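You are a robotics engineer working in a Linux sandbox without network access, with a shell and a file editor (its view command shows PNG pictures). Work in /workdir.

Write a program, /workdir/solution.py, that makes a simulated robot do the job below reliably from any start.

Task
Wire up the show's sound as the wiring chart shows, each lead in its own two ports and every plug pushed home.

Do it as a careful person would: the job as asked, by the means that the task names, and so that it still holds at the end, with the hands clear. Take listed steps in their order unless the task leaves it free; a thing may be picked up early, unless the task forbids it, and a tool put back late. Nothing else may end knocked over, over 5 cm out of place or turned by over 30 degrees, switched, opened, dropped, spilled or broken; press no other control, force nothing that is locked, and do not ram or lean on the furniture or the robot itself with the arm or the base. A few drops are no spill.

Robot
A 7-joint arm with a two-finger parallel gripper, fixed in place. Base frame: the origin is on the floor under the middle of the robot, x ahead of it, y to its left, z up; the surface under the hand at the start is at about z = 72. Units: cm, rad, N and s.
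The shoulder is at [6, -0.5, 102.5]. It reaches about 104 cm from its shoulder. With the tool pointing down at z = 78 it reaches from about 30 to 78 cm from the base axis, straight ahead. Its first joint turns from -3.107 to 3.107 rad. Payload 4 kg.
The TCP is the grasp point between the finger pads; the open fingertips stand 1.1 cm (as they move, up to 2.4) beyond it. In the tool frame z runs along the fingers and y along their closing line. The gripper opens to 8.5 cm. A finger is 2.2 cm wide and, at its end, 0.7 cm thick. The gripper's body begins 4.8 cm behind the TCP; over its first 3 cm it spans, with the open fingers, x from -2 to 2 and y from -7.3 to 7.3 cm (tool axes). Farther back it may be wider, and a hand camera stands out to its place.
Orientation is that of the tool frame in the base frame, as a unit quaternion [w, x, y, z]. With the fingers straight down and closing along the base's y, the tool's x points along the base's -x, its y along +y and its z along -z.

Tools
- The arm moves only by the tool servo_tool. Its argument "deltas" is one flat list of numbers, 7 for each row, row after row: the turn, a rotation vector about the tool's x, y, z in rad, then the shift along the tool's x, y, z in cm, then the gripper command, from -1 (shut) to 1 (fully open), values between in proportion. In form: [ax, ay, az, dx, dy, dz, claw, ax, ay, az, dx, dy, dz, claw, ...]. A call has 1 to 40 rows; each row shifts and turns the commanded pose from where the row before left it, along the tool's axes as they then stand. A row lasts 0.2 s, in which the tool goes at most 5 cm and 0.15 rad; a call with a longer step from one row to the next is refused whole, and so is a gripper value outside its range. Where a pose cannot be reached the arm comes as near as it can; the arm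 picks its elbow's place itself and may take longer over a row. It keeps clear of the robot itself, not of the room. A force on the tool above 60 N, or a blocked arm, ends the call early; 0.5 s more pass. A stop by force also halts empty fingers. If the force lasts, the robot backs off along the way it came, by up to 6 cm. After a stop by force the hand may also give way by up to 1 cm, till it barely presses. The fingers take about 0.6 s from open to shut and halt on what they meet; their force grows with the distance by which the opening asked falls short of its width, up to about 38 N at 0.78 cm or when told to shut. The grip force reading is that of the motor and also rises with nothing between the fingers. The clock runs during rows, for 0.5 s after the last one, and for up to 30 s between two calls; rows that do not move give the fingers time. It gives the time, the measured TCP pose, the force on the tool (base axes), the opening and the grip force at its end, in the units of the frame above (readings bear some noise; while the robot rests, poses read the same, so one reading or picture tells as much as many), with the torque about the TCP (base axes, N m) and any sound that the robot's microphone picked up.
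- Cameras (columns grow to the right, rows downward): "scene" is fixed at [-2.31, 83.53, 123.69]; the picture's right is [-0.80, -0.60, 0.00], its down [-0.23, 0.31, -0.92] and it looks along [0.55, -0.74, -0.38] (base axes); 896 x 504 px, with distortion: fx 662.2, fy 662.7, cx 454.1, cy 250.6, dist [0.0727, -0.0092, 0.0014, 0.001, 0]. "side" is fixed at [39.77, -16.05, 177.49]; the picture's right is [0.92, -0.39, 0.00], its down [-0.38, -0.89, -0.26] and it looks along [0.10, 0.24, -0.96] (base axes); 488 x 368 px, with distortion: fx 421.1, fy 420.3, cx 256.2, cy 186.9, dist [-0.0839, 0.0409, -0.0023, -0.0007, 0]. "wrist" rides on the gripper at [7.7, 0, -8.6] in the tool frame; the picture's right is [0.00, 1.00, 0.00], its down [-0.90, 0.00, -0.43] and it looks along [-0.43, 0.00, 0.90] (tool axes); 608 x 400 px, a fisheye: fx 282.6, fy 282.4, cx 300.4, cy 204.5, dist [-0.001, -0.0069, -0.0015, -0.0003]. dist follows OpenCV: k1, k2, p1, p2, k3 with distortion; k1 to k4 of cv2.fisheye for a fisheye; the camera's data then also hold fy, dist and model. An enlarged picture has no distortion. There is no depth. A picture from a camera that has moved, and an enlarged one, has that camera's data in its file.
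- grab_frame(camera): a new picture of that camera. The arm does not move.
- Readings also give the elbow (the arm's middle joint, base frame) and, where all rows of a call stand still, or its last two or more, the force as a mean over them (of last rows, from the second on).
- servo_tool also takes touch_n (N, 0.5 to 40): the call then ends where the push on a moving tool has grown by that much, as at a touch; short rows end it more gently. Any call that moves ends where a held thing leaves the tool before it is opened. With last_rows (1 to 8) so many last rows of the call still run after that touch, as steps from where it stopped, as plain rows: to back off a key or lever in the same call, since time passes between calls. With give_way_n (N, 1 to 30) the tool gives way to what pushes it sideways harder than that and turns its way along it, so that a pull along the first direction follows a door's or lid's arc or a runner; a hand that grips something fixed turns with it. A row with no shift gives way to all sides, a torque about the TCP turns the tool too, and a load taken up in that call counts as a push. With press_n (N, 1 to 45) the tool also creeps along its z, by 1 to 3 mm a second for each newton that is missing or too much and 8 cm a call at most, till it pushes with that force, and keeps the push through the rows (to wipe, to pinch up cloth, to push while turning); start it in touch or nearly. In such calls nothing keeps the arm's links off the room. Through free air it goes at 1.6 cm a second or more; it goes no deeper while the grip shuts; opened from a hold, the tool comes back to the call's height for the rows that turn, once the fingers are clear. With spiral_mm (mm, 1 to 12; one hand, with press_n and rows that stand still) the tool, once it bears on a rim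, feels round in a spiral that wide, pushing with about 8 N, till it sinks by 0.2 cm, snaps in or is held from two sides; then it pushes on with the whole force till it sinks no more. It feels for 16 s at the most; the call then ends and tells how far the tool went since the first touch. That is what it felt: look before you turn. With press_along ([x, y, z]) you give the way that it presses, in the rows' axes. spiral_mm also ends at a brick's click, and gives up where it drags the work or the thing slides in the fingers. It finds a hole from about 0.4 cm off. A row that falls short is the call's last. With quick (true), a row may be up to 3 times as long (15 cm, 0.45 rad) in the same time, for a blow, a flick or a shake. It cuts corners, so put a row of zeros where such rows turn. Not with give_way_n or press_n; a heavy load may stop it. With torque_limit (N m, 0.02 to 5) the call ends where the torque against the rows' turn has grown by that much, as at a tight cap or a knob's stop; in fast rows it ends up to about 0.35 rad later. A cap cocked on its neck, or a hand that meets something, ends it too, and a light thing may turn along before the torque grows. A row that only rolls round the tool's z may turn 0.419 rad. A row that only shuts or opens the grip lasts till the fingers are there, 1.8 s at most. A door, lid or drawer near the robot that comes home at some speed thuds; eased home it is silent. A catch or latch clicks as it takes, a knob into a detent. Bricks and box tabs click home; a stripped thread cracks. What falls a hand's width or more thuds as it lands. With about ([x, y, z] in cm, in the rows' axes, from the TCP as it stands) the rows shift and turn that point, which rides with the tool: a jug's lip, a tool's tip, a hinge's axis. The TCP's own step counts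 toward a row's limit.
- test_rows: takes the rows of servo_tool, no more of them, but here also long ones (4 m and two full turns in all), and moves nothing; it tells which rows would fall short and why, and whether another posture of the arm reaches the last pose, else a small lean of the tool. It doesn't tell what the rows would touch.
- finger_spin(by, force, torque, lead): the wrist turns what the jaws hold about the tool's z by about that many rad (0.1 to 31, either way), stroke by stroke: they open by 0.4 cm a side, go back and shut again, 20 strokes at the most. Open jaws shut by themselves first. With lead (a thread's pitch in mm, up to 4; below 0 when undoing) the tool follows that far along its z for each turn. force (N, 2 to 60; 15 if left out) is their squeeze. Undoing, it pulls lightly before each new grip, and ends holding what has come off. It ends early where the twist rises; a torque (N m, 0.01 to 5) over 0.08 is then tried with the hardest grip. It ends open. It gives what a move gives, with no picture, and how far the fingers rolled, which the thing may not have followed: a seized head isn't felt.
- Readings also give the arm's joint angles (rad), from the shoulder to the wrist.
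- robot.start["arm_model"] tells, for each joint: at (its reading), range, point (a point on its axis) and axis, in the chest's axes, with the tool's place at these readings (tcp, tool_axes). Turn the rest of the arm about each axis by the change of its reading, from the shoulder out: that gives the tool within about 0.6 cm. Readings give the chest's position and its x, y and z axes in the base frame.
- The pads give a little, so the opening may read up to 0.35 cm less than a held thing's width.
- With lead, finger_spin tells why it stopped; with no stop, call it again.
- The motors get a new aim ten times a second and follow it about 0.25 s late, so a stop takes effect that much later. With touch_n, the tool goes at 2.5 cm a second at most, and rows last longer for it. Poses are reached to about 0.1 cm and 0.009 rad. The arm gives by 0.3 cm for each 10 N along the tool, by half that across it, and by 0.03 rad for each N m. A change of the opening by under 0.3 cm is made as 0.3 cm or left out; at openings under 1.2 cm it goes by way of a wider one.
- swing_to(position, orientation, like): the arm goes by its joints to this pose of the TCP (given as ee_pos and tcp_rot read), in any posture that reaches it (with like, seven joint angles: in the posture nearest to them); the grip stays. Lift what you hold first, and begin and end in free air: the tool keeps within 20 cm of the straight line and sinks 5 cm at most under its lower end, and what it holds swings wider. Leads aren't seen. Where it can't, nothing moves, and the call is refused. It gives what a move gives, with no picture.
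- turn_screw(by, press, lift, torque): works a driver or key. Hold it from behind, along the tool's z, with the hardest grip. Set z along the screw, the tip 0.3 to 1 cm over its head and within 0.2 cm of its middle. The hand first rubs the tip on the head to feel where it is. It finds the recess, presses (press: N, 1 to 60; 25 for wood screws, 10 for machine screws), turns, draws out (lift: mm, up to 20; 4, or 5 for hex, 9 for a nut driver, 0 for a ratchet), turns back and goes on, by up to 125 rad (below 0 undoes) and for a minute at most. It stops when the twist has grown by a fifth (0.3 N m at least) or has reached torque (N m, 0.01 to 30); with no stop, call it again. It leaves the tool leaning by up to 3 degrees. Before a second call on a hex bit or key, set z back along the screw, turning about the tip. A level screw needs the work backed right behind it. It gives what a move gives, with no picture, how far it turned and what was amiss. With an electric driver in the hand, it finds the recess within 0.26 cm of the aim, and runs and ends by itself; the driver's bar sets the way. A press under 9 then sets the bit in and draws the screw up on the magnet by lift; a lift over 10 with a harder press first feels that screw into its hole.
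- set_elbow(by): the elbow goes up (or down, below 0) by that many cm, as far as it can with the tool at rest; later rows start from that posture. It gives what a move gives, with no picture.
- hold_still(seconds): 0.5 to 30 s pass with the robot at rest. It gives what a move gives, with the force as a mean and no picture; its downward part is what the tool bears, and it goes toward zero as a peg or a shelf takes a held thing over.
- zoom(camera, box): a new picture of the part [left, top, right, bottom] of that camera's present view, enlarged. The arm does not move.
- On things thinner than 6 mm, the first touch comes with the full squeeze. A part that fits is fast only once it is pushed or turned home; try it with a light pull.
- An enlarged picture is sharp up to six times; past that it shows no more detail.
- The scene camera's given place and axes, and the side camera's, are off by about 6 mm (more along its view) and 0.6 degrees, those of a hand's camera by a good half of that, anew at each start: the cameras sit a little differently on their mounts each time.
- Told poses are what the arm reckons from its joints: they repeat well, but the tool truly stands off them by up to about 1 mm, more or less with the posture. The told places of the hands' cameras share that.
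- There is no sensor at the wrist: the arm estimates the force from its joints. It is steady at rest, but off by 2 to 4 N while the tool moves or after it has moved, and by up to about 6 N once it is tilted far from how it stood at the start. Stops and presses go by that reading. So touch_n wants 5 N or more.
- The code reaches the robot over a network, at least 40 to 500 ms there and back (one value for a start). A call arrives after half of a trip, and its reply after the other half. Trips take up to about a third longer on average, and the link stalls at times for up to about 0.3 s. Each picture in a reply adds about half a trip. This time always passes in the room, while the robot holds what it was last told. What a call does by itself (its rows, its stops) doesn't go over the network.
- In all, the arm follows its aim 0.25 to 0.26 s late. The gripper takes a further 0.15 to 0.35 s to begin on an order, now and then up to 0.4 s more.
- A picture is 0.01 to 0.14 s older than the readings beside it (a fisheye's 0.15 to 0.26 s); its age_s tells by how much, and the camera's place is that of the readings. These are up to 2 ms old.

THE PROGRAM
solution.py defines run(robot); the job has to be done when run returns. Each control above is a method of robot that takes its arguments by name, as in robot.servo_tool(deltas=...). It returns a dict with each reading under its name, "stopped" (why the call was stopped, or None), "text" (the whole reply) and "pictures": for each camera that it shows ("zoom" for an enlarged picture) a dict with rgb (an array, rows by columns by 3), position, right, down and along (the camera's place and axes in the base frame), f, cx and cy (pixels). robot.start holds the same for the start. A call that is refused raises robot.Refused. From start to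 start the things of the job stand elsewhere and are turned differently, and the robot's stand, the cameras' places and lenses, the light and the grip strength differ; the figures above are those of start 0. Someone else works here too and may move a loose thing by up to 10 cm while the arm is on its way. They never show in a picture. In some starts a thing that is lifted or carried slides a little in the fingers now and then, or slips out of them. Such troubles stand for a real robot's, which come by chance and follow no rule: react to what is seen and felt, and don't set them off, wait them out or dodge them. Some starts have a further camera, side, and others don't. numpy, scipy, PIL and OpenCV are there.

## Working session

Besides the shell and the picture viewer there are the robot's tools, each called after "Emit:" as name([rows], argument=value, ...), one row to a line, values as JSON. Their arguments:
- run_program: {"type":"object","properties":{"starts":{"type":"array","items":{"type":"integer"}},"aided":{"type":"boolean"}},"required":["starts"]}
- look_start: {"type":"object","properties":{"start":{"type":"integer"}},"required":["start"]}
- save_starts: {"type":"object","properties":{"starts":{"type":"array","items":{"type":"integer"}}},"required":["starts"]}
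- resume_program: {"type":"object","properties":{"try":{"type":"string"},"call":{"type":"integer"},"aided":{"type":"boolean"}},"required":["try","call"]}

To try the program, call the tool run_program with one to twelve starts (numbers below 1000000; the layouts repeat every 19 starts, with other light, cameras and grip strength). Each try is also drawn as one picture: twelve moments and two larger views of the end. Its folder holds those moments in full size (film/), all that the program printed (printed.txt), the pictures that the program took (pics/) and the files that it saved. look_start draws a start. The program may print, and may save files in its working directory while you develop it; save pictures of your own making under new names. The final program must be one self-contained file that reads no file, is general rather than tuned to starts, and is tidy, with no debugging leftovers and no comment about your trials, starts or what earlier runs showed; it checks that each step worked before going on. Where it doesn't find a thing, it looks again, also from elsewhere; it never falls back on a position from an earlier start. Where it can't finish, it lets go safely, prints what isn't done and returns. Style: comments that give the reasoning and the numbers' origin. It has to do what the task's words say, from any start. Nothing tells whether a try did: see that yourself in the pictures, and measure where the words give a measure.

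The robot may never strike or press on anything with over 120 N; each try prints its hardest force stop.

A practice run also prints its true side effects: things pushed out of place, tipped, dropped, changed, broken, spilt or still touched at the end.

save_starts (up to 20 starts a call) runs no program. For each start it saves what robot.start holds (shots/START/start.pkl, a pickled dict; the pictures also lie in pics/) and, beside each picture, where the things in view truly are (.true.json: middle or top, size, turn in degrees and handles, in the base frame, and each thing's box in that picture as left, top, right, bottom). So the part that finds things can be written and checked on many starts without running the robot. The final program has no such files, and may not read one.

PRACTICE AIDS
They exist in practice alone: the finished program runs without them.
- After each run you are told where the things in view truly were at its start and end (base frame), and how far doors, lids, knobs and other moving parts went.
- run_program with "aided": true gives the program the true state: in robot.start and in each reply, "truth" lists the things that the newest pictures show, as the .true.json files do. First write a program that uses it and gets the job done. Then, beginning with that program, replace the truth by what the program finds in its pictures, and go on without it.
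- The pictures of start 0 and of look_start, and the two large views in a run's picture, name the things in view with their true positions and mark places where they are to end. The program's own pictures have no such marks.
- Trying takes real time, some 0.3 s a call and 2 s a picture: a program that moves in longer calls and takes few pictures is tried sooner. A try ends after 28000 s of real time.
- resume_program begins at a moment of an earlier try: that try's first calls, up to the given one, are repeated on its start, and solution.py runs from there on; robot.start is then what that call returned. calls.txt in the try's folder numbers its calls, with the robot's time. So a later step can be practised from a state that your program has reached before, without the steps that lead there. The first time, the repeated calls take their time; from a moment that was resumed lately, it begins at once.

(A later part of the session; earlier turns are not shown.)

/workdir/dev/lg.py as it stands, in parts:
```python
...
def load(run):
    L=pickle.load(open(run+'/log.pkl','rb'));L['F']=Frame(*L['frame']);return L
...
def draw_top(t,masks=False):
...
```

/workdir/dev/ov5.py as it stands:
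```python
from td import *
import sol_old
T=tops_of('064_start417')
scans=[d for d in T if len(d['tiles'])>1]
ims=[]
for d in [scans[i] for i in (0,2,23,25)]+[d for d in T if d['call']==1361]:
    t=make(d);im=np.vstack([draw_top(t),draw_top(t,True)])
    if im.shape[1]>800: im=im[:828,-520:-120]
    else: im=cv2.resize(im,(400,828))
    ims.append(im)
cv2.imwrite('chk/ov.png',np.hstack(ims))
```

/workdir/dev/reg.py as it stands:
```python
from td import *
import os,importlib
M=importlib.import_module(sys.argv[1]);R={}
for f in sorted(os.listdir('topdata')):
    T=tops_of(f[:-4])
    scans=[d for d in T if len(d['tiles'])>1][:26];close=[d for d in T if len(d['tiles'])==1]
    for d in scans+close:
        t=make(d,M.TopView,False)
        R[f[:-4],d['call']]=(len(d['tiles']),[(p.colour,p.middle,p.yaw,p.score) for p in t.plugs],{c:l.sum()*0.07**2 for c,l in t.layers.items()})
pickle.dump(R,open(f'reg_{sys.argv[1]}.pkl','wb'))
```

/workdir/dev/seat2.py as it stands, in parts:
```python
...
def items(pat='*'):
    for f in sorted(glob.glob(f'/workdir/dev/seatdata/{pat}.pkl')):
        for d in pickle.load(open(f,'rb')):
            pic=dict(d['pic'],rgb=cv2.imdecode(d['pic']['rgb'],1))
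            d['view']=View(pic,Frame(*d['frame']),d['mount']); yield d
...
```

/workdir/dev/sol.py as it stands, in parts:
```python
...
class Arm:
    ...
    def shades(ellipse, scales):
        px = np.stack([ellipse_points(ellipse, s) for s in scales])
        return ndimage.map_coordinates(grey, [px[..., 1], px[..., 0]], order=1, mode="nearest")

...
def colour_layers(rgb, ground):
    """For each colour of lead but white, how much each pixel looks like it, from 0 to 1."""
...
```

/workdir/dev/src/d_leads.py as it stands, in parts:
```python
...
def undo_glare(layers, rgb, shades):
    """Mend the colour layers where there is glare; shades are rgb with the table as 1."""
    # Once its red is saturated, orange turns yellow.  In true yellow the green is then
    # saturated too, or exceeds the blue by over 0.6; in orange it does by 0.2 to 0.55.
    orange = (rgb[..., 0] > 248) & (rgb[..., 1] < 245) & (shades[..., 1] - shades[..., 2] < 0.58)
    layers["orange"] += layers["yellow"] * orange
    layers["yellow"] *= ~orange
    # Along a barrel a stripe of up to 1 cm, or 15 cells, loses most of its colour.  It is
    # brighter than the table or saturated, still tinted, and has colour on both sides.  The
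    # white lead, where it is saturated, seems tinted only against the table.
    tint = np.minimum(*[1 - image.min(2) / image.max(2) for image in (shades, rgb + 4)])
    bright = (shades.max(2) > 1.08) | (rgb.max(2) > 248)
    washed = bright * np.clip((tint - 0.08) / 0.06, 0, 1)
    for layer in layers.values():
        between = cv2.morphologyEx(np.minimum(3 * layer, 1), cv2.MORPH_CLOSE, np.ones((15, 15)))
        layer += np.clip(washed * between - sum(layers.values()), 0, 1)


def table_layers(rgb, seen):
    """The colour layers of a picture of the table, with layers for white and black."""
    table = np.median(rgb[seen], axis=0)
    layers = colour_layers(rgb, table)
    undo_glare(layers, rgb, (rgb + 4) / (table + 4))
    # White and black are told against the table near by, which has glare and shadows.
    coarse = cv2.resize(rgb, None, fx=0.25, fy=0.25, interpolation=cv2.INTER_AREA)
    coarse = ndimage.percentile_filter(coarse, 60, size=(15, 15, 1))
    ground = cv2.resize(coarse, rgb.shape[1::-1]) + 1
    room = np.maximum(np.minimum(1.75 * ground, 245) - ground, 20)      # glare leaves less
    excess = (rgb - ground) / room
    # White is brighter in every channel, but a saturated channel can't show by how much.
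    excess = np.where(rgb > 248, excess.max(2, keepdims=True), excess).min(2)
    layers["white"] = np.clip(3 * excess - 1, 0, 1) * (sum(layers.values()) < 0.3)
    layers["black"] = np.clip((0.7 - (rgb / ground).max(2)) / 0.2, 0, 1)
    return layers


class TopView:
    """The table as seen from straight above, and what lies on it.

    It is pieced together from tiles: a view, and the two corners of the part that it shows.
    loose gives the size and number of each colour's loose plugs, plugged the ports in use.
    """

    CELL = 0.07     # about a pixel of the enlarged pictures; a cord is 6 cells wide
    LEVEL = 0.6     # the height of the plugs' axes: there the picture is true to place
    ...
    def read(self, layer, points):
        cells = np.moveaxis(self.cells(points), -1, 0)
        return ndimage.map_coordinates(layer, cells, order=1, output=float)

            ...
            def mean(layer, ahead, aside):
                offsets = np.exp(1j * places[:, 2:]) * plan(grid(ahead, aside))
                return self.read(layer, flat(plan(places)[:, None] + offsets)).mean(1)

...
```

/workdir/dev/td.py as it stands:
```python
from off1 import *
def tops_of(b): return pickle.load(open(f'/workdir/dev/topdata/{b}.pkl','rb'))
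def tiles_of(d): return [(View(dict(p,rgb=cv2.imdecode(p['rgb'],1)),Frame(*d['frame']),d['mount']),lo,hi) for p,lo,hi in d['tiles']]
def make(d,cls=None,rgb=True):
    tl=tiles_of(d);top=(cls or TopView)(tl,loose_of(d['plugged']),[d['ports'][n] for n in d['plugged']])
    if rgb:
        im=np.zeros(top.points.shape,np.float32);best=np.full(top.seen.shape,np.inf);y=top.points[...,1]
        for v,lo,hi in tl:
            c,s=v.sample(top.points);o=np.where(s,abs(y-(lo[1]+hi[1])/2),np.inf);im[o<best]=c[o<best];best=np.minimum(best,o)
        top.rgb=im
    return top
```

```bash
cd /workdir/dev; for i in $(seq 50); do pgrep -f "reg.py sol" >/dev/null || break; sleep 10; done; cat > reg2.py <<'E'
import pickle,numpy as np,sys
A=pickle.load(open('reg_sol_old.pkl','rb'));B=pickle.load(open('reg_sol.pkl','rb'));D=[];L=[]
for k in A:
    nt,old,la=A[k];_,new,lb=B[k]
    for a in old:
        b=[b for b in new if b[0]==a[0] and np.linalg.norm(a[1]-b[1])<0.6]
        if not b: print('LOST',*k,nt,a[0],a[1][:2].round(1),round(a[3],2))
        else:
            b=b[0];D.append((np.linalg.norm(a[1]-b[1]),abs((a[2]-b[2]+np.pi)%(2*np.pi)-np.pi),b[3]-a[3]))
            if b[3]-a[3]<-0.1 or D[-1][0]>0.15 or D[-1][1]>0.1: print('DIFF',*k,nt,a[0],a[1][:2].round(1),round(a[3],2),round(b[3],2),np.round(D[-1][:2],2))
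    for b in new:
        if not [a for a in old if b[0]==a[0] and np.linalg.norm(a[1]-b[1])<0.6]: print('NEW',*k,nt,b[0],b[1][:2].round(1),round(b[3],2))
    L.append([lb[c]-la[c] for c in la])
D=np.array(D);print(len(A),len(D));print(np.percentile(D,[0,1,50,90,99,100],axis=0).round(3));print(list(la));print(np.percentile(L,[0,1,10,50,90,99,100],axis=0).round(1))
E
ls -la reg_*; python3 reg2.py > reg2.txt; grep -c LOST reg2.txt; grep -c NEW reg2.txt; grep -c DIFF reg2.txt;  grep LOST reg2.txt; grep DIFF reg2.txt; tail -16 reg2.txt
```

```text
-rw-r--r-- 1 agent agent      0 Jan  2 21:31 reg_new.log
-rw-r--r-- 1 agent agent      0 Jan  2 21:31 reg_old.log
-rw-r--r-- 1 agent agent 856270 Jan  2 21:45 reg_sol.pkl
-rw-r--r-- 1 agent agent 851987 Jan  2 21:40 reg_sol_old.pkl
2
46
308
LOST 028_start24 222 1 blue [-13.9  12.7] 0.32
LOST 033_start137 437 3 green [-10.9 -20.4] 0.74
DIFF 028_start26 366 3 white [-22.   -9.6] 0.3 0.32 [0.19 0.09]
DIFF 028_start26 444 3 white [-23.9  -9.3] 0.36 0.29 [0.26 0.07]
DIFF 028_start26 492 4 white [-23.9  -9.2] 0.65 0.59 [0.18 0.07]
DIFF 028_start26 699 4 white [-23.7  -6.9] 0.59 0.53 [0.26 0.08]
DIFF 028_start26 616 1 white [-22.1  -9.5] 0.73 0.61 [0.01 0.01]
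DIFF 028_start26 616 1 white [-23.8  -9.2] 0.64 0.55 [0.21 0.06]
DIFF 028_start26 629 1 white [-23.9  -9.2] 0.59 0.52 [0.21 0.06]
DIFF 028_start27 56 3 white [-23.3  -1.9] 0.88 0.78 [0.02 0.  ]
DIFF 028_start27 193 3 white [-20.   -2.7] 0.97 0.87 [0.03 0.02]
DIFF 028_start27 371 3 white [-19.5  -4.6] 0.91 0.8 [0.01 0.  ]
DIFF 028_start31 144 1 yellow [-3.5  8.4] 0.93 0.81 [0.02 0.09]
DIFF 028_start33 71 3 red [-15.9  16.7] 0.97 0.86 [0.03 0.01]
DIFF 028_start33 71 3 red [-14.1  17. ] 0.91 0.74 [0.12 0.1 ]
DIFF 028_start33 71 3 white [-19.3 -16.1] 0.48 0.55 [0.38 0.01]
DIFF 028_start33 71 3 green [-2.4 -5. ] 0.9 0.79 [0.   0.01]
DIFF 028_start33 94 3 red [-15.9  16.7] 0.95 0.83 [0.   0.01]
DIFF 028_start33 94 3 red [-14.1  17. ] 0.92 0.74 [0.05 0.1 ]
DIFF 028_start33 94 3 green [-2.6 -4.1] 0.92 0.8 [0.02 0.01]
DIFF 028_start33 122 3 red [-15.9  16.7] 0.94 0.8 [0.05 0.05]
DIFF 028_start33 122 3 red [-14.1  17. ] 0.89 0.72 [0.09 0.09]
DIFF 028_start33 122 3 white [-19.3 -17.7] 0.56 0.69 [0.4 0. ]
DIFF 028_start33 141 3 red [-15.9  16.7] 0.95 0.83 [0.03 0.03]
DIFF 028_start33 141 3 red [-14.1  17. ] 0.91 0.74 [0.13 0.1 ]
DIFF 028_start33 170 3 red [-15.9  16.7] 0.95 0.83 [0.03 0.03]
DIFF 028_start33 170 3 red [-14.1  17. ] 0.92 0.72 [0.11 0.1 ]
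DIFF 028_start33 197 3 red [-15.9  16.6] 0.95 0.82 [0.02 0.04]
DIFF 028_start33 197 3 red [-14.  17.] 0.91 0.72 [0.07 0.09]
DIFF 028_start33 197 3 white [-19.5 -17.3] 0.6 0.59 [0.36 0.01]
DIFF 028_start33 311 3 white [-27.2 -23.9] 0.51 0.68 [0.17 0.05]
DIFF 028_start33 416 4 blue [-22.2  10. ] 0.74 0.64 [0.05 0.09]
DIFF 028_start33 459 3 blue [-22.2  10. ] 0.8 0.68 [0.01 0.07]
DIFF 028_start33 483 4 blue [-22.7  10.1] 0.84 0.74 [0.05 0.01]
DIFF 028_start33 314 1 red [-19.1  13.5] 0.9 0.72 [0.05 0.03]
DIFF 028_start33 435 1 blue [-22.2  10. ] 0.77 0.66 [0.   0.03]
DIFF 028_start33 463 1 blue [-22.2   9.9] 0.8 0.69 [0.04 0.02]
DIFF 028_start33 486 1 blue [-22.7  10.1] 0.89 0.73 [0.06 0.08]
DIFF 028_start34 70 3 yellow [-0.7 10.5] 0.84 0.71 [0.05 0.03]
DIFF 028_start34 102 3 yellow [-0.8  9.9] 0.76 0.68 [0.15 2.99]
DIFF 028_start34 150 3 green [ -1.7 -15.5] 0.91 0.81 [0.01 0.01]
DIFF 028_start34 241 4 green [ -1.  -14.6] 0.82 0.68 [0.04 0.05]
DIFF 028_start34 304 4 orange [-9.2  0.1] 0.81 0.77 [0.22 0.07]
DIFF 028_start34 270 1 orange [-10.  -3.] 0.9 0.82 [0.05 0.11]
DIFF 028_start35 110 3 white [-25.1  -1. ] 0.94 0.84 [0.02 0.  ]
DIFF 028_start35 139 3 yellow [-3.2 12.6] 0.82 0.81 [0.1  0.18]
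DIFF 028_start35 139 3 white [-25.1  -1. ] 0.9 0.78 [0.02 0.  ]
DIFF 028_start35 139 3 white [-21.4  -1.8] 0.88 0.78 [0.01 0.01]
DIFF 028_start35 139 3 orange [-8.3 -7.8] 0.62 0.54 [0.34 0.5 ]
DIFF 028_start35 167 3 yellow [-3.2 12.7] 0.84 0.84 [0.13 0.18]
DIFF 028_start35 167 3 orange [-8.2 -7.7] 0.57 0.55 [0.32 0.5 ]
DIFF 028_start35 197 3 orange [-8.2 -7.7] 0.61 0.56 [0.32 0.49]
DIFF 028_start35 225 3 white [-25.1  -1. ] 0.96 0.84 [0.01 0.01]
DIFF 028_start35 225 3 orange [-8.3 -7.7] 0.59 0.55 [0.34 0.5 ]
DIFF 028_start35 277 3 white [-22.   -1.8] 0.91 0.81 [0.04 0.01]
DIFF 028_start35 306 3 white [-22.   -1.8] 0.95 0.85 [0.04 0.02]
DIFF 028_start35 363 3 white [-25.9  -0.8] 0.9 0.8 [0.01 0.  ]
DIFF 028_start35 363 3 white [-22.1  -1.8] 0.89 0.78 [0.01 0.  ]
DIFF 028_start35 420 3 white [-25.9  -0.8] 0.83 0.73 [0.03 0.  ]
DIFF 028_start38 54 3 yellow [-2.2  9.4] 0.85 0.74 [0.01 0.  ]
DIFF 028_start38 81 3 yellow [-2.2  9.4] 0.85 0.73 [0.21 0.1 ]
DIFF 028_start38 101 3 yellow [-2.1  9.4] 0.84 0.72 [0.21 0.1 ]
DIFF 028_start38 128 3 yellow [-2.2  9.4] 0.85 0.73 [0.01 0.01]
DIFF 028_start38 155 3 yellow [-2.2  9. ] 0.92 0.75 [0. 0.]
DIFF 028_start38 175 3 red [-14.9  15.7] 0.99 0.88 [0.01 0.03]
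DIFF 028_start39 54 3 red [-14.  16.] 0.81 0.65 [0.05 0.05]
DIFF 028_start39 82 3 red [-14.  16.] 0.85 0.62 [0.03 0.03]
DIFF 028_start39 82 3 white [-23.5  -6.7] 0.93 0.82 [0.02 0.01]
DIFF 028_start39 102 3 red [-14.  16.] 0.81 0.65 [0.03 0.04]
DIFF 028_start39 139 3 red [-14.  16.] 0.82 0.61 [0.04 0.05]
DIFF 028_start39 185 3 white [-23.5  -6.7] 0.94 0.83 [0.02 0.01]
DIFF 028_start39 276 3 white [-23.5  -6.7] 0.97 0.86 [0.01 0.  ]
DIFF 028_start39 421 3 white [-19.8  -6.1] 0.99 0.89 [0.03 0.  ]
DIFF 028_start39 475 3 white [-19.8  -6.1] 0.99 0.88 [0.02 0.  ]
DIFF 028_start39 503 3 white [-19.8  -6.1] 0.98 0.87 [0.01 0.  ]
DIFF 028_start39 531 3 white [-19.8  -6.1] 0.97 0.85 [0. 0.]
DIFF 028_start45 57 3 green [ -1.6 -14.4] 0.79 0.65 [0.   0.01]
DIFF 028_start45 84 3 green [ -1.7 -14.4] 0.79 0.66 [0.02 0.01]
DIFF 031_start41 61 3 yellow [-2.1 12.9] 0.86 0.71 [0.03 0.02]
DIFF 031_start41 101 3 yellow [-2.1 12.9] 0.89 0.75 [0.03 0.06]
DIFF 031_start41 133 3 yellow [-2.1 13. ] 0.84 0.69 [0.01 0.03]
DIFF 031_start41 162 3 yellow [-2.1 13. ] 0.83 0.73 [0.06 0.06]
DIFF 031_start41 194 3 yellow [-2.1 13. ] 0.85 0.71 [0.06 0.08]
DIFF 031_start41 217 3 yellow [-2.1 12.9] 0.87 0.74 [0.02 0.05]
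DIFF 031_start41 247 3 yellow [-2.1 12.9] 0.86 0.7 [0.03 0.03]
DIFF 031_start41 477 4 red [-16.7  14.2] 0.82 0.67 [0. 0.]
DIFF 031_start41 250 1 yellow [-2.  13.1] 0.95 0.75 [0.09 0.03]
DIFF 031_start44 146 3 white [-21.8 -20.7] 0.85 0.69 [0.02 0.01]
DIFF 031_start44 529 4 white [-8.5 -4.7] 0.99 0.88 [0.04 0.01]
DIFF 031_start44 532 1 white [-8.6 -4.8] 0.97 0.86 [0.05 0.  ]
DIFF 031_start44 572 1 red [-8.6 17.2] 1.0 0.89 [0.02 0.03]
DIFF 031_start52 71 3 red [-15.9  16.8] 0.97 0.83 [0.01 0.06]
DIFF 031_start52 71 3 red [-14.1  17.2] 0.94 0.71 [0.08 0.08]
DIFF 031_start52 71 3 green [-2.4 -5. ] 0.88 0.7 [0.02 0.03]
DIFF 031_start52 92 3 white [-19.5 -15.7] 0.67 0.58 [0.39 0.01]
DIFF 031_start52 92 3 green [-2.4 -4.9] 0.89 0.73 [0.01 0.03]
DIFF 031_start52 121 3 green [-2.4 -4.9] 0.9 0.72 [0.01 0.02]
DIFF 031_start52 154 3 green [-2.3 -4.9] 0.91 0.76 [0.01 0.02]
DIFF 031_start52 182 3 green [-2.3 -4.9] 0.9 0.73 [0.02 0.03]
DIFF 031_start52 209 3 green [-2.4 -5.1] 0.91 0.79 [0.02 0.03]
DIFF 031_start52 591 3 white [-26.7 -16.8] 0.6 0.63 [0.28 0.02]
DIFF 031_start52 616 3 white [-26.9 -16.6] 0.7 0.56 [0.02 0.02]
DIFF 031_start52 657 3 white [-26.7 -16.7] 0.65 0.66 [0.21 0.03]
DIFF 031_start52 737 3 white [-26.7 -16.7] 0.67 0.62 [0.22 0.01]
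DIFF 031_start52 186 1 green [-2.5 -4.8] 0.9 0.77 [0.02 0.02]
DIFF 031_start53 65 3 yellow [-0.7 10.3] 0.82 0.7 [0.01 0.02]
DIFF 031_start53 156 4 yellow [-0.8 10.6] 0.79 0.67 [0.08 3.05]
DIFF 031_start53 156 4 green [ -1.7 -15.8] 0.93 0.81 [0.04 0.01]
DIFF 031_start53 187 4 yellow [-0.8 10.5] 0.79 0.64 [0.09 3.01]
DIFF 031_start53 187 4 green [ -1.7 -15.8] 0.93 0.82 [0.01 0.01]
DIFF 031_start53 223 4 yellow [-1.  10.5] 0.77 0.66 [0.32 3.01]
DIFF 031_start53 223 4 green [ -1.7 -15.8] 0.93 0.81 [0.01 0.01]
DIFF 031_start53 258 4 yellow [-0.8 10.5] 0.79 0.65 [0.11 3.02]
DIFF 031_start53 258 4 green [ -1.7 -15.8] 0.93 0.81 [0.01 0.01]
DIFF 031_start53 285 4 yellow [-1.  10.5] 0.76 0.66 [0.36 3.04]
DIFF 031_start53 285 4 green [ -1.7 -15.8] 0.93 0.83 [0.   0.01]
DIFF 031_start53 321 4 yellow [-0.8 10.6] 0.79 0.64 [0.06 3.07]
DIFF 031_start53 348 4 yellow [-0.8 10.5] 0.79 0.65 [0.1  3.01]
DIFF 031_start53 382 4 yellow [-0.8 10.5] 0.79 0.61 [0.16 3.04]
DIFF 031_start53 417 4 yellow [-0.8 10.7] 0.79 0.64 [0.03 3.09]
DIFF 031_start53 545 4 orange [-11.  -21.9] 0.55 0.32 [0.15 0.06]
DIFF 031_start56 62 3 green [-0.9 -9.3] 0.84 0.72 [0.01 0.02]
DIFF 031_start56 90 3 yellow [-3.7 13.4] 0.77 0.69 [0.08 0.11]
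DIFF 031_start56 90 3 green [-0.9 -9.3] 0.82 0.7 [0.01 0.03]
DIFF 031_start56 126 3 yellow [-3.7 13.4] 0.75 0.69 [0.11 0.13]
DIFF 031_start56 126 3 green [-0.9 -9.3] 0.84 0.71 [0.02 0.03]
DIFF 031_start56 154 3 green [-0.9 -9.3] 0.84 0.72 [0.02 0.04]
DIFF 031_start56 232 1 yellow [-3.6 13.5] 1.0 0.88 [0.03 0.02]
DIFF 031_start58 54 3 red [-14.   16.2] 0.82 0.64 [0.02 0.02]
DIFF 031_start58 74 3 red [-8.9  6. ] 0.81 0.7 [0.02 0.01]
DIFF 031_start58 266 3 white [-19.5  -7.5] 0.93 0.81 [0.01 0.  ]
DIFF 031_start58 407 3 white [-19.5  -7.5] 0.95 0.85 [0.01 0.  ]
DIFF 031_start58 269 1 yellow [-5.9  6.9] 0.89 0.75 [0.08 0.09]
DIFF 031_start64 58 3 green [ -1.6 -14.4] 0.77 0.65 [0.06 0.09]
DIFF 031_start64 85 3 white [-25.3  -8.1] 0.97 0.82 [0.04 0.  ]
DIFF 031_start64 85 3 white [-21.8  -8.1] 0.97 0.84 [0.04 0.02]
DIFF 031_start64 85 3 green [ -1.6 -14.4] 0.77 0.63 [0.01 0.03]
DIFF 031_start64 116 3 white [-25.7 -13.1] 0.86 0.67 [0.01 0.  ]
DIFF 031_start64 116 3 green [ -1.6 -14.4] 0.79 0.65 [0.01 0.01]
DIFF 031_start64 144 3 white [-22.9 -14.8] 0.97 0.84 [0.04 0.01]
DIFF 031_start64 144 3 white [-25.7 -13.1] 0.93 0.8 [0.04 0.  ]
DIFF 031_start64 144 3 green [ -1.6 -14.4] 0.78 0.63 [0.   0.02]
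DIFF 031_start64 169 3 white [-25.7 -13.2] 0.82 0.65 [0.01 0.01]
DIFF 031_start64 169 3 green [ -1.6 -14.4] 0.79 0.61 [0.12 0.01]
DIFF 031_start64 197 3 white [-22.9 -14.8] 0.96 0.81 [0.01 0.  ]
DIFF 031_start64 197 3 white [-25.7 -13.2] 0.94 0.78 [0.04 0.  ]
DIFF 031_start64 217 3 white [-22.9 -14.8] 0.93 0.78 [0.02 0.  ]
DIFF 031_start64 217 3 white [-25.7 -13.1] 0.91 0.73 [0.02 0.  ]
DIFF 031_start64 271 3 white [-25.5  -7.4] 0.95 0.78 [0.03 0.02]
DIFF 031_start64 298 3 white [-25.5  -7.5] 0.98 0.85 [0.04 0.01]
DIFF 031_start64 404 4 white [-25.7  -5.7] 0.99 0.79 [0.01 0.  ]
DIFF 031_start64 446 3 white [-25.6  -5.5] 0.98 0.82 [0.04 0.  ]
DIFF 031_start64 474 3 white [-25.8  -4.9] 0.99 0.86 [0.04 0.  ]
DIFF 031_start64 555 4 red [-15.9   9.4] 0.78 0.63 [0.01 0.07]
DIFF 031_start64 555 4 white [-25.8  -4.7] 0.99 0.81 [0.01 0.  ]
DIFF 031_start64 622 1 white [-25.7  -4.8] 1.0 0.82 [0.03 0.  ]
DIFF 033_start133 227 3 white [-20.   -5.6] 0.84 0.73 [0.02 0.01]
DIFF 033_start133 387 3 white [-18.8  -3.1] 0.87 0.76 [0.01 0.  ]
DIFF 033_start133 474 4 white [-16.7  18. ] 1.0 0.85 [0.07 0.02]
DIFF 033_start135 57 3 green [-2.2 -0.2] 0.83 0.68 [0. 0.]
DIFF 033_start135 86 3 green [-2.2 -0.2] 0.83 0.66 [0.04 0.06]
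DIFF 033_start135 116 3 green [-2.2 -0.2] 0.82 0.66 [0.02 0.06]
DIFF 033_start135 143 3 green [-2.2 -0.2] 0.84 0.68 [0.03 0.06]
DIFF 033_start135 220 1 yellow [-3.5 11.2] 0.98 0.83 [0.02 0.03]
DIFF 033_start137 204 4 green [ -1.6 -15. ] 0.77 0.73 [0.24 0.01]
DIFF 033_start137 368 4 orange [-16.2 -22.7] 0.75 0.62 [0.01 0.  ]
DIFF 033_start137 487 4 orange [-16.1 -22.7] 0.74 0.62 [0. 0.]
DIFF 033_start137 558 4 green [-10.9 -20.4] 0.77 0.65 [0.   0.01]
DIFF 033_start137 558 4 orange [-16.1 -22.7] 0.72 0.6 [0.01 0.  ]
DIFF 033_start137 581 4 orange [-16.1 -22.7] 0.72 0.62 [0.01 0.01]
DIFF 033_start137 610 4 orange [-11.1 -15.7] 0.8 0.81 [0.22 0.03]
DIFF 033_start137 633 4 orange [-14.  -18.2] 0.67 0.53 [0.01 0.01]
DIFF 033_start137 522 1 green [-10.8 -20.4] 0.85 0.71 [0.01 0.  ]
DIFF 033_start137 522 1 orange [-16.  -22.8] 0.82 0.69 [0.08 0.  ]
DIFF 033_start141 88 3 yellow [-2.3  7.8] 0.81 0.78 [0.02 0.1 ]
DIFF 033_start141 199 3 yellow [-2.3  7.8] 0.8 0.8 [0.02 0.1 ]
DIFF 033_start141 394 4 red [-18.4  15.6] 0.73 0.58 [0.01 0.  ]
DIFF 033_start141 433 4 red [-18.5  15.6] 0.74 0.63 [0.04 0.05]
DIFF 033_start141 63 1 red [-9.7 17.7] 0.97 0.81 [0.01 0.02]
DIFF 033_start142 90 3 green [-1.1 -4.8] 0.79 0.69 [0.05 0.01]
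DIFF 033_start142 247 1 yellow [-3.2  6.7] 1.0 0.86 [0.07 0.05]
DIFF 033_start144 254 1 yellow [-2.6 14.4] 0.98 0.81 [0.04 0.06]
DIFF 033_start145 169 4 yellow [-3.4  8.4] 0.72 0.7 [0.3  0.01]
DIFF 033_start145 587 3 orange [-12.1 -18.4] 0.51 0.36 [0.01 0.  ]
DIFF 033_start145 614 3 orange [-12.1 -18.4] 0.51 0.37 [0.03 0.  ]
DIFF 033_start145 353 1 yellow [-3.6  8.4] 0.97 0.84 [0.05 0.03]
DIFF 033_start146 60 3 yellow [-1.9  7.8] 0.82 0.7 [0.   0.03]
DIFF 033_start146 88 3 yellow [-2.   7.8] 0.82 0.71 [0.01 0.  ]
DIFF 033_start146 116 3 yellow [-2.   7.8] 0.8 0.7 [0.03 0.06]
DIFF 033_start146 145 3 yellow [-2.   7.8] 0.83 0.71 [0.01 0.01]
DIFF 033_start146 177 3 yellow [-2.   7.7] 0.83 0.73 [0.01 0.01]
DIFF 033_start146 199 3 yellow [-2.   7.8] 0.83 0.73 [0. 0.]
DIFF 033_start146 227 3 yellow [-2.   7.8] 0.82 0.71 [0.   0.01]
DIFF 033_start150 257 1 yellow [-2.7 10. ] 0.98 0.79 [0.05 0.03]
DIFF 033_start151 97 3 green [-1.  -9.4] 0.8 0.65 [0.01 0.03]
DIFF 033_start151 126 3 green [-1.  -9.4] 0.81 0.66 [0.01 0.05]
DIFF 033_start151 141 4 green [-1.  -9.3] 0.67 0.53 [0.01 0.01]
DIFF 033_start151 177 4 white [-25.1  -0.3] 0.71 0.66 [0.32 0.03]
DIFF 033_start151 177 4 white [-21.3  -0.4] 0.71 0.63 [0.33 0.02]
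DIFF 033_start151 177 4 green [-0.8 -9.3] 0.7 0.55 [0.01 0.  ]
DIFF 033_start151 187 3 yellow [-3.7 13.3] 0.72 0.65 [0.1  0.15]
DIFF 033_start151 187 3 white [-25.1  -0.5] 0.92 0.76 [0.01 0.01]
DIFF 033_start151 187 3 white [-21.4  -0.5] 0.91 0.79 [0. 0.]
DIFF 033_start151 187 3 green [-1.  -9.4] 0.78 0.67 [0.01 0.04]
DIFF 033_start151 216 3 white [-21.4  -0.5] 0.92 0.76 [0.01 0.01]
DIFF 033_start151 216 3 white [-25.2  -0.5] 0.92 0.77 [0.04 0.  ]
DIFF 033_start151 216 3 green [-1.  -9.4] 0.79 0.67 [0.   0.03]
DIFF 033_start151 235 3 green [-1.  -9.4] 0.81 0.69 [0.02 0.05]
DIFF 033_start151 262 3 white [-25.1  -0.5] 0.95 0.78 [0.01 0.  ]
DIFF 033_start151 262 3 white [-21.4  -0.5] 0.91 0.8 [0.01 0.01]
DIFF 033_start151 262 3 green [-1.  -9.4] 0.82 0.7 [0.01 0.05]
DIFF 033_start151 284 3 green [-1.  -9.4] 0.81 0.7 [0.   0.03]
DIFF 033_start151 312 3 yellow [-3.7 13.3] 0.72 0.65 [0.12 0.15]
DIFF 033_start151 312 3 white [-25.1  -0.5] 0.97 0.85 [0.06 0.  ]
DIFF 033_start151 312 3 white [-21.3  -0.6] 0.97 0.83 [0.04 0.  ]
DIFF 033_start151 336 3 yellow [-3.7 13.3] 0.72 0.65 [0.1  0.14]
DIFF 033_start151 363 3 yellow [-3.7 13.3] 0.73 0.66 [0.1  0.15]
DIFF 033_start151 444 3 white [-21.8  -6. ] 0.96 0.86 [0.02 0.01]
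DIFF 033_start151 475 3 white [-21.1  -4.1] 0.92 0.79 [0.02 0.  ]
DIFF 033_start151 191 1 white [-21.8  -0.7] 0.53 0.33 [0.04 0.03]
DIFF 042_start212 56 3 yellow [-2.1 13. ] 0.83 0.69 [0.01 0.01]
DIFF 042_start212 84 3 yellow [-2.1 13.1] 0.83 0.67 [0.02 0.  ]
DIFF 042_start212 112 3 yellow [-2.1 13.1] 0.83 0.67 [0.07 0.05]
DIFF 042_start212 140 3 yellow [-2.1 13.1] 0.84 0.67 [0.09 0.06]
DIFF 042_start212 173 3 yellow [-2.1 13.1] 0.75 0.63 [0.1  0.08]
DIFF 042_start212 203 3 yellow [-2.1 13. ] 0.86 0.68 [0.03 0.02]
DIFF 042_start212 230 3 yellow [-2.1 13. ] 0.83 0.68 [0.02 0.01]
DIFF 042_start212 256 3 yellow [-2. 13.] 0.87 0.74 [0.04 0.07]
DIFF 042_start212 233 1 yellow [-2.  13.2] 0.96 0.77 [0.03 0.03]
DIFF 042_start213 368 4 orange [-15.6 -22. ] 0.69 0.59 [0. 0.]
DIFF 042_start213 400 4 orange [-15.6 -22. ] 0.67 0.56 [0.01 0.  ]
DIFF 052_start213 37 3 orange [-24.9 -38.9] 0.75 0.76 [0.34 0.  ]
DIFF 053_start229 54 3 red [-14.   16.1] 0.83 0.63 [0.02 0.03]
DIFF 053_start229 84 3 red [-14.   16.1] 0.84 0.66 [0.05 0.03]
DIFF 053_start229 103 3 red [-8.2  5.8] 0.89 0.74 [0.01 0.09]
DIFF 053_start229 151 3 red [-6.4  3.3] 0.99 0.78 [0.01 0.03]
DIFF 053_start229 180 4 red [-6.3  3.2] 0.95 0.78 [0.04 0.05]
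DIFF 053_start229 129 1 yellow [-5.8  5.6] 0.44 0.33 [0.02 3.11]
DIFF 053_start230 54 3 green [-2.2 -0.1] 0.9 0.72 [0.03 0.  ]
DIFF 053_start230 87 3 green [-2.2 -0.2] 0.91 0.74 [0.04 0.04]
DIFF 053_start230 131 3 green [-2.2 -0.2] 0.91 0.69 [0.   0.02]
DIFF 053_start230 162 3 green [-2.2 -0.2] 0.9 0.69 [0.04 0.06]
DIFF 053_start230 165 1 green [-2.1 -0.2] 0.99 0.88 [0.02 0.04]
DIFF 053_start230 250 1 yellow [-3.5 11.3] 0.99 0.83 [0.03 0.03]
DIFF 053_start230 283 1 yellow [-3.4 11.4] 0.98 0.86 [0.01 0.02]
DIFF 053_start231 93 3 yellow [-2.1 13.1] 0.81 0.66 [0.05 0.05]
DIFF 053_start231 126 3 yellow [-2.1 13.1] 0.77 0.64 [0.03 0.02]
DIFF 053_start231 156 3 yellow [-2.  13.1] 0.8 0.68 [0.01 0.  ]
DIFF 053_start231 186 4 yellow [-1.9 13.2] 0.77 0.61 [0.1  0.05]
DIFF 053_start231 227 4 yellow [-1.9 13.2] 0.79 0.63 [0.07 0.04]
DIFF 053_start231 258 4 yellow [-1.9 13.2] 0.79 0.63 [0.09 0.05]
DIFF 053_start231 300 4 yellow [-1.9 13.2] 0.78 0.64 [0.09 0.04]
DIFF 053_start231 330 4 yellow [-2.1 13.2] 0.73 0.62 [0.   0.01]
DIFF 053_start231 350 3 yellow [-2.1 13.1] 0.8 0.61 [0.04 0.04]
DIFF 053_start231 350 3 white [-18.  -15.1] 0.93 0.8 [0.01 0.  ]
DIFF 053_start231 435 3 white [-18.  -15.1] 0.83 0.71 [0.01 0.01]
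DIFF 053_start231 557 3 white [-21.   -4.7] 0.96 0.84 [0.02 0.01]
DIFF 053_start231 588 3 white [-21.   -4.7] 0.97 0.86 [0.01 0.  ]
DIFF 053_start231 303 1 yellow [-2.  13.2] 0.95 0.75 [0.07 0.1 ]
DIFF 053_start231 438 1 orange [-13.2 -11.2] 0.5 0.53 [0.12 0.12]
DIFF 053_start234 90 3 red [-6.7  9.2] 0.98 0.8 [0.01 0.01]
DIFF 053_start234 129 3 red [-6.7  9.2] 0.97 0.79 [0.   0.01]
DIFF 053_start234 159 3 red [-6.7  9.2] 0.97 0.82 [0.01 0.02]
DIFF 053_start234 194 3 red [-6.7  9.3] 0.98 0.8 [0.   0.01]
DIFF 053_start234 218 3 red [-6.8  9.2] 0.98 0.83 [0.01 0.  ]
DIFF 053_start234 249 3 red [-6.7  9.2] 0.98 0.82 [0.01 0.01]
DIFF 053_start234 389 4 red [-13.3  15.7] 0.98 0.71 [0.09 0.05]
DIFF 053_start234 427 4 red [-13.3  15.7] 0.98 0.67 [0.05 0.04]
DIFF 053_start234 252 1 red [-6.7  9.3] 1.0 0.85 [0.04 0.07]
DIFF 053_start234 430 1 red [-13.3  15.7] 0.99 0.81 [0.06 0.06]
DIFF 053_start235 54 3 green [ -1.6 -14.4] 0.79 0.71 [0.06 0.1 ]
DIFF 053_start235 471 4 red [-15.4  11. ] 0.87 0.7 [0.02 0.02]
DIFF 053_start235 498 4 red [-15.2  10.5] 0.86 0.75 [0.03 0.02]
DIFF 053_start235 502 1 red [-15.5  10.6] 0.95 0.78 [0.08 0.04]
DIFF 053_start237 62 3 green [-1.1 -4.8] 0.83 0.73 [0.02 0.06]
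DIFF 053_start237 156 3 yellow [-3.2  6.6] 0.91 0.77 [0.18 0.01]
DIFF 053_start237 156 3 green [-1.2 -4.8] 0.87 0.75 [0.02 0.06]
DIFF 053_start237 240 1 yellow [-3.2  6.6] 0.97 0.81 [0.03 0.04]
DIFF 053_start240 352 3 orange [-16.8 -20.6] 0.85 0.82 [0.17 0.04]
DIFF 053_start240 239 1 yellow [-3.5  8.5] 0.99 0.86 [0.01 0.05]
DIFF 062_start400 54 3 red [-14.   16.4] 0.83 0.65 [0.05 0.02]
DIFF 062_start400 73 3 red [-8.1  5.9] 0.9 0.79 [0.02 0.06]
DIFF 062_start400 95 4 red [-8.2  5.9] 0.95 0.81 [0.01 0.06]
DIFF 062_start400 121 4 red [-8.5  5.3] 0.98 0.86 [0.03 0.  ]
DIFF 062_start406 177 3 green [ -1.6 -14.4] 0.76 0.66 [0.07 0.07]
DIFF 064_start401 57 3 white [-25.  -12.5] 0.93 0.82 [0.02 0.01]
DIFF 064_start401 57 3 green [-2.2 -0.2] 0.86 0.67 [0.02 0.  ]
DIFF 064_start401 89 3 green [-2.2 -0.2] 0.88 0.67 [0.02 0.01]
DIFF 064_start401 123 3 white [-21.3 -13.8] 0.9 0.78 [0.01 0.  ]
DIFF 064_start401 123 3 white [-24.9 -12.5] 0.87 0.77 [0.02 0.  ]
DIFF 064_start401 123 3 green [-2.2 -0.2] 0.87 0.65 [0.02 0.01]
DIFF 064_start401 154 3 white [-24.9 -12.5] 0.93 0.8 [0.02 0.01]
DIFF 064_start401 154 3 white [-21.3 -13.8] 0.92 0.81 [0.01 0.  ]
DIFF 064_start401 154 3 green [-2.2 -0.2] 0.87 0.66 [0.02 0.02]
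DIFF 064_start401 182 3 white [-21.2 -13.8] 0.96 0.84 [0.01 0.  ]
DIFF 064_start401 182 3 white [-24.9 -12.4] 0.95 0.83 [0.04 0.01]
DIFF 064_start401 182 3 green [-2.2 -0.2] 0.87 0.65 [0. 0.]
DIFF 064_start401 157 1 green [-2.2 -0.2] 0.94 0.79 [0.04 0.05]
DIFF 064_start401 271 1 yellow [-3.4 11.3] 0.96 0.78 [0.02 0.03]
DIFF 064_start401 302 1 yellow [-3.5 11.3] 0.98 0.84 [0.01 0.02]
DIFF 064_start404 415 4 orange [-12.7 -22.3] 0.33 0.61 [0.22 0.03]
DIFF 064_start417 112 3 green [-1.  -9.4] 0.8 0.68 [0.02 0.05]
DIFF 064_start417 167 4 green [-1.1 -9.3] 0.7 0.59 [0.02 0.02]
DIFF 064_start417 210 4 green [-0.8 -9.3] 0.69 0.58 [0.29 0.02]
DIFF 064_start417 227 3 green [-1.  -9.4] 0.81 0.71 [0.01 0.04]
DIFF 064_start417 248 4 yellow [-3.6 13.4] 0.75 0.71 [0.21 0.07]
DIFF 064_start417 248 4 green [-0.8 -9.3] 0.69 0.57 [0.27 0.03]
DIFF 064_start417 269 1 white [-21.4  -0.6] 0.89 0.77 [0.1  0.11]
DIFF 064_start417 392 1 yellow [-3.6 13.4] 0.93 0.79 [0.03 0.  ]
DIFF 064_start417 426 1 yellow [-3.6 13.2] 0.96 0.79 [0.11 0.04]
NEW 064_start417 1461 1 orange [-13.  -22.6] 1.0
1581 6611
[[ 0.000e+00  0.000e+00 -3.110e-01]
 [ 0.000e+00  0.000e+00 -1.630e-01]
 [ 7.000e-03  1.000e-03  0.000e+00]
 [ 3.100e-02  1.600e-02  4.000e-03]
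 [ 1.070e-01  7.800e-02  9.600e-02]
 [ 3.950e-01  3.106e+00  5.660e-01]]
['red', 'orange', 'yellow', 'green', 'blue', 'white']
[[ 0.  -0.1 -0.  -0.2 -0.  -2.4]
 [ 0.   0.  -0.  -0.1  0.  -1.2]
 [ 0.   0.   0.  -0.   0.  -0.6]
 [ 0.   0.2  0.   0.   0.1 -0. ]
 [ 0.3  2.1  0.4  0.   0.7  1.7]
 [ 0.5  6.7  0.9  0.   1.2  9.2]
 [ 0.9  9.6  1.2  0.1  1.6 14.9]]
```

```bash
cd /workdir/dev; cat > ov6.py <<'E'
from td import *
import sol_old
C=[('053_start234',389,(-13.3,15.7)),('031_start53',187,(-2.5,10.5)),('064_start401',89,(-3,-0.2)),('031_start64',404,(-25,-5.7)),('042_start212',233,(-3,13.2)),('033_start137',437,(-10.9,-20.4))]
if len(sys.argv)>1: C=eval(sys.argv[1])
cols=[]
for r,c,p in C:
    d=[d for d in tops_of(r) if d['call']==c][0];o=make(d,sol_old.TopView);n=make(d);ims=[]
    for t,m in ((n,False),(o,True),(n,True)):
        im=draw_top(t,m);x,y=t.px(np.array([*p,0.]));im=np.pad(im,((60,60),(60,60),(0,0)))[y:y+120,x:x+120];ims.append(cv2.resize(im,(300,300),interpolation=cv2.INTER_NEAREST))
    cols.append(np.vstack(ims))
cv2.imwrite('chk/ov.png',np.hstack(cols))
E
python3 ov6.py
```

```text
(no output)
```

View /workdir/dev/chk/ov.png

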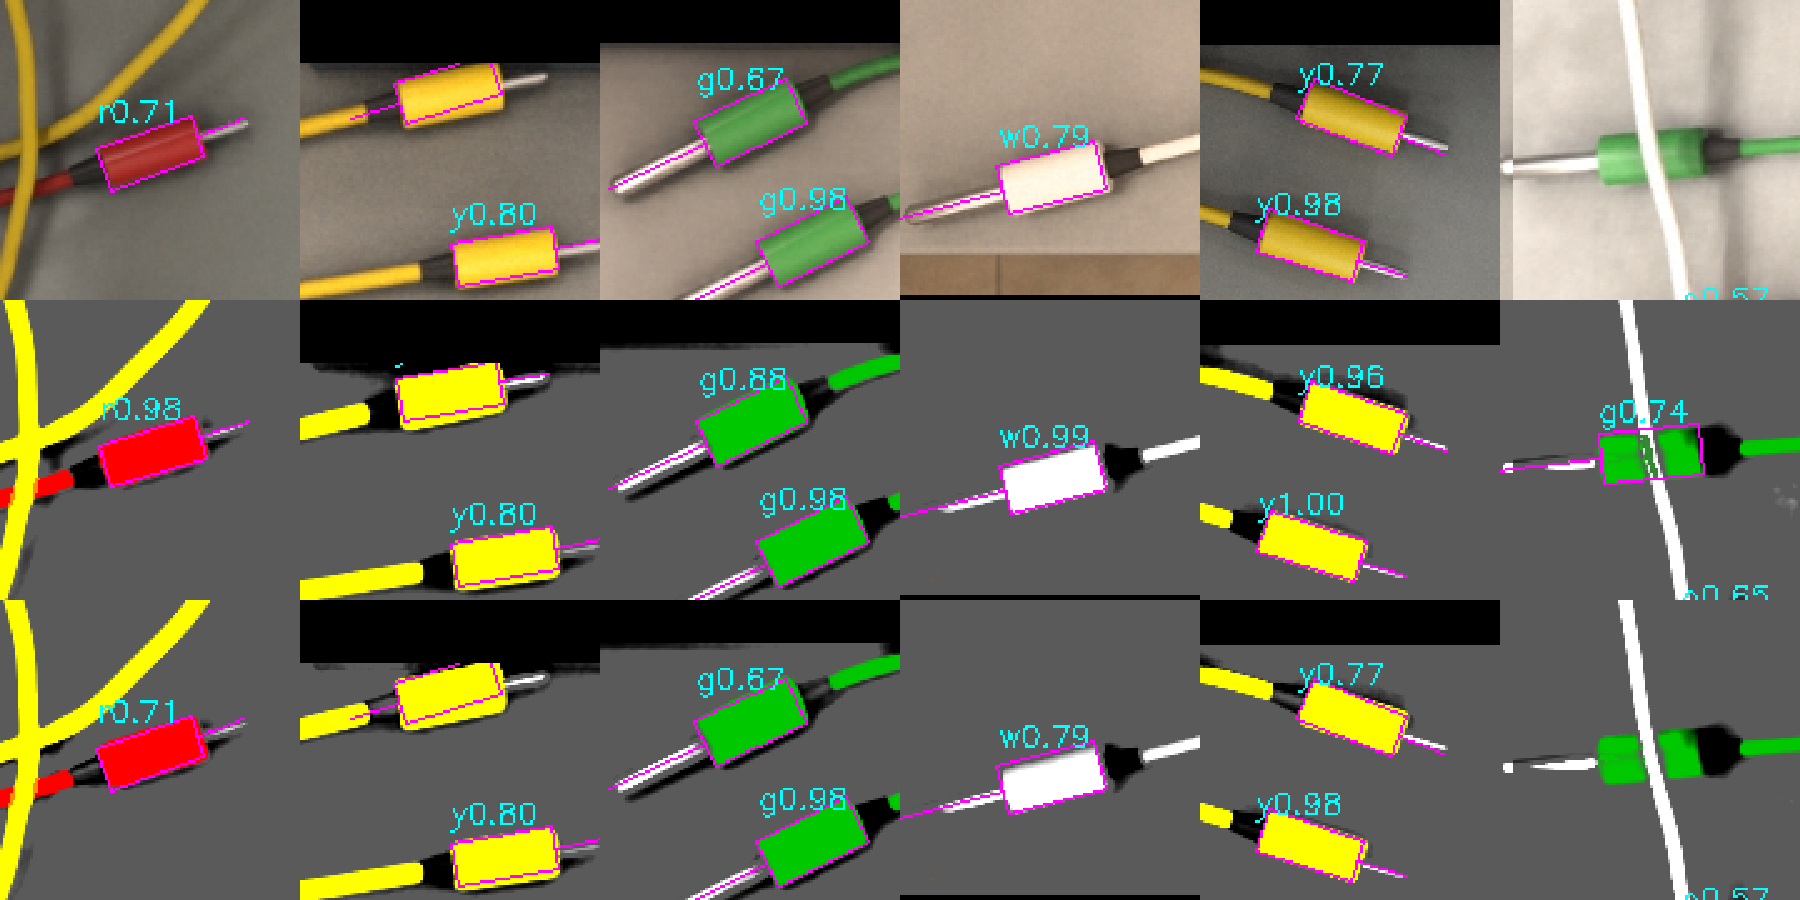

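```bash
cd /workdir/dev; python3 - <<'E'
p='src/d_leads.py';s=open(p).read()
old=s[s.index("    # Along a barrel a stripe"):s.index("class TopView")]
new='''    # Along a barrel a stripe of up to 1 cm, or 15 cells, loses most of its colour.  It is
    # brighter than the table or saturated, still tinted, and has colour on both sides.
    tint = 1 - shades.min(2) / shades.max(2)
    washed = ((shades.max(2) > 1.08) | (rgb.max(2) > 248)) * np.clip((tint - 0.08) / 0.06, 0, 1)
    for layer in layers.values():
        between = cv2.morphologyEx(np.minimum(2 * layer, 1), cv2.MORPH_CLOSE, np.ones((15, 15)))
        layer += np.clip(washed * between - sum(layers.values()), 0, 1)


def table_level(image):
    """The table's own brightness round each cell: leads cover under 40 % of 4 by 4 cm."""
    coarse = cv2.resize(image, None, fx=0.25, fy=0.25, interpolation=cv2.INTER_AREA)
    return cv2.resize(ndimage.percentile_filter(coarse, 60, size=15), image.shape[::-1]) + 1.0


def table_layers(rgb, seen):
    """The colour layers of a picture of the table, with layers for white and black."""
    table = np.median(rgb[seen], axis=0)
    layers = colour_layers(rgb, table)
    undo_glare(layers, rgb, (rgb + 4) / (table + 4))
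    # White and black are told against the table near by, which has glare and shadows.
    ground, neutral = table_level(rgb.mean(2)), rgb / table * table.mean()
    room = np.maximum(np.minimum(1.75 * ground, 245) - ground, 20)      # glare leaves less
    white = np.clip((neutral.min(2) - ground) / room * 3 - 1, 0, 1)
    # Where every channel is saturated, only the table's weakest one shows a difference.
    weakest = rgb.min(2)
    pure = (weakest > 248) * np.clip((weakest - table_level(weakest) - 8) / 8, 0, 1)
    layers["white"] = np.maximum(white, pure) * (sum(layers.values()) < 0.3)
    layers["black"] = np.clip((0.7 - neutral.max(2) / ground) / 0.2, 0, 1)
    return layers


'''
open(p,'w').write(s.replace(old,new))
E
cat src/*.py > sol.py; python3 ov5.py; cat > reg.py <<'E'
from td import *
import os,multiprocessing as mp
def one(f):
    R={};T=tops_of(f[:-4])
    scans=[d for d in T if len(d['tiles'])>1][:26];close=[d for d in T if len(d['tiles'])==1]
    for d in scans+close:
        t=make(d,None,False)
        R[f[:-4],d['call']]=(len(d['tiles']),[(p.colour,p.middle,p.yaw,p.score) for p in t.plugs],{c:l.sum()*0.07**2 for c,l in t.layers.items()})
    return R
if __name__=='__main__':
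    cv2.setNumThreads(1);R={}
    for r in mp.Pool(2).imap(one,sorted(os.listdir('topdata'))):R.update(r)
    pickle.dump(R,open('reg_sol.pkl','wb'))
E
time OMP_NUM_THREADS=1 python3 reg.py; python3 reg2.py > reg2.txt; grep -c LOST reg2.txt; grep -c NEW reg2.txt; grep -c DIFF reg2.txt;  grep LOST reg2.txt; grep DIFF reg2.txt | head -40; tail -15 reg2.txt
```

```text
0
42
5
DIFF 031_start52 591 3 white [-26.7 -16.8] 0.6 0.62 [0.27 0.01]
DIFF 033_start137 610 4 orange [-11.1 -15.7] 0.8 0.81 [0.22 0.03]
DIFF 052_start213 37 3 orange [-24.9 -38.9] 0.75 0.76 [0.34 0.  ]
DIFF 053_start231 438 1 orange [-13.2 -11.2] 0.5 0.52 [0.12 0.12]
DIFF 064_start404 415 4 orange [-12.7 -22.3] 0.33 0.6 [0.22 0.03]
1581 6613
[[ 0.     0.    -0.03 ]
 [ 0.     0.    -0.005]
 [ 0.     0.     0.   ]
 [ 0.014  0.007  0.002]
 [ 0.048  0.026  0.04 ]
 [ 0.344  0.123  0.491]]
['red', 'orange', 'yellow', 'green', 'blue', 'white']
[[ 0.  -0.  -0.  -0.  -0.  -0.3]
 [ 0.   0.   0.  -0.   0.  -0.1]
 [ 0.   0.   0.   0.   0.  -0. ]
 [ 0.   0.2  0.   0.   0.1  0. ]
 [ 0.3  1.9  0.3  0.   0.6  0. ]
 [ 0.5  5.2  0.7  0.   1.1  6.1]
 [ 0.8  7.2  0.9  0.1  1.6 12.2]]
real	5m36.918s
user	10m53.738s
sys	0m3.849s
```

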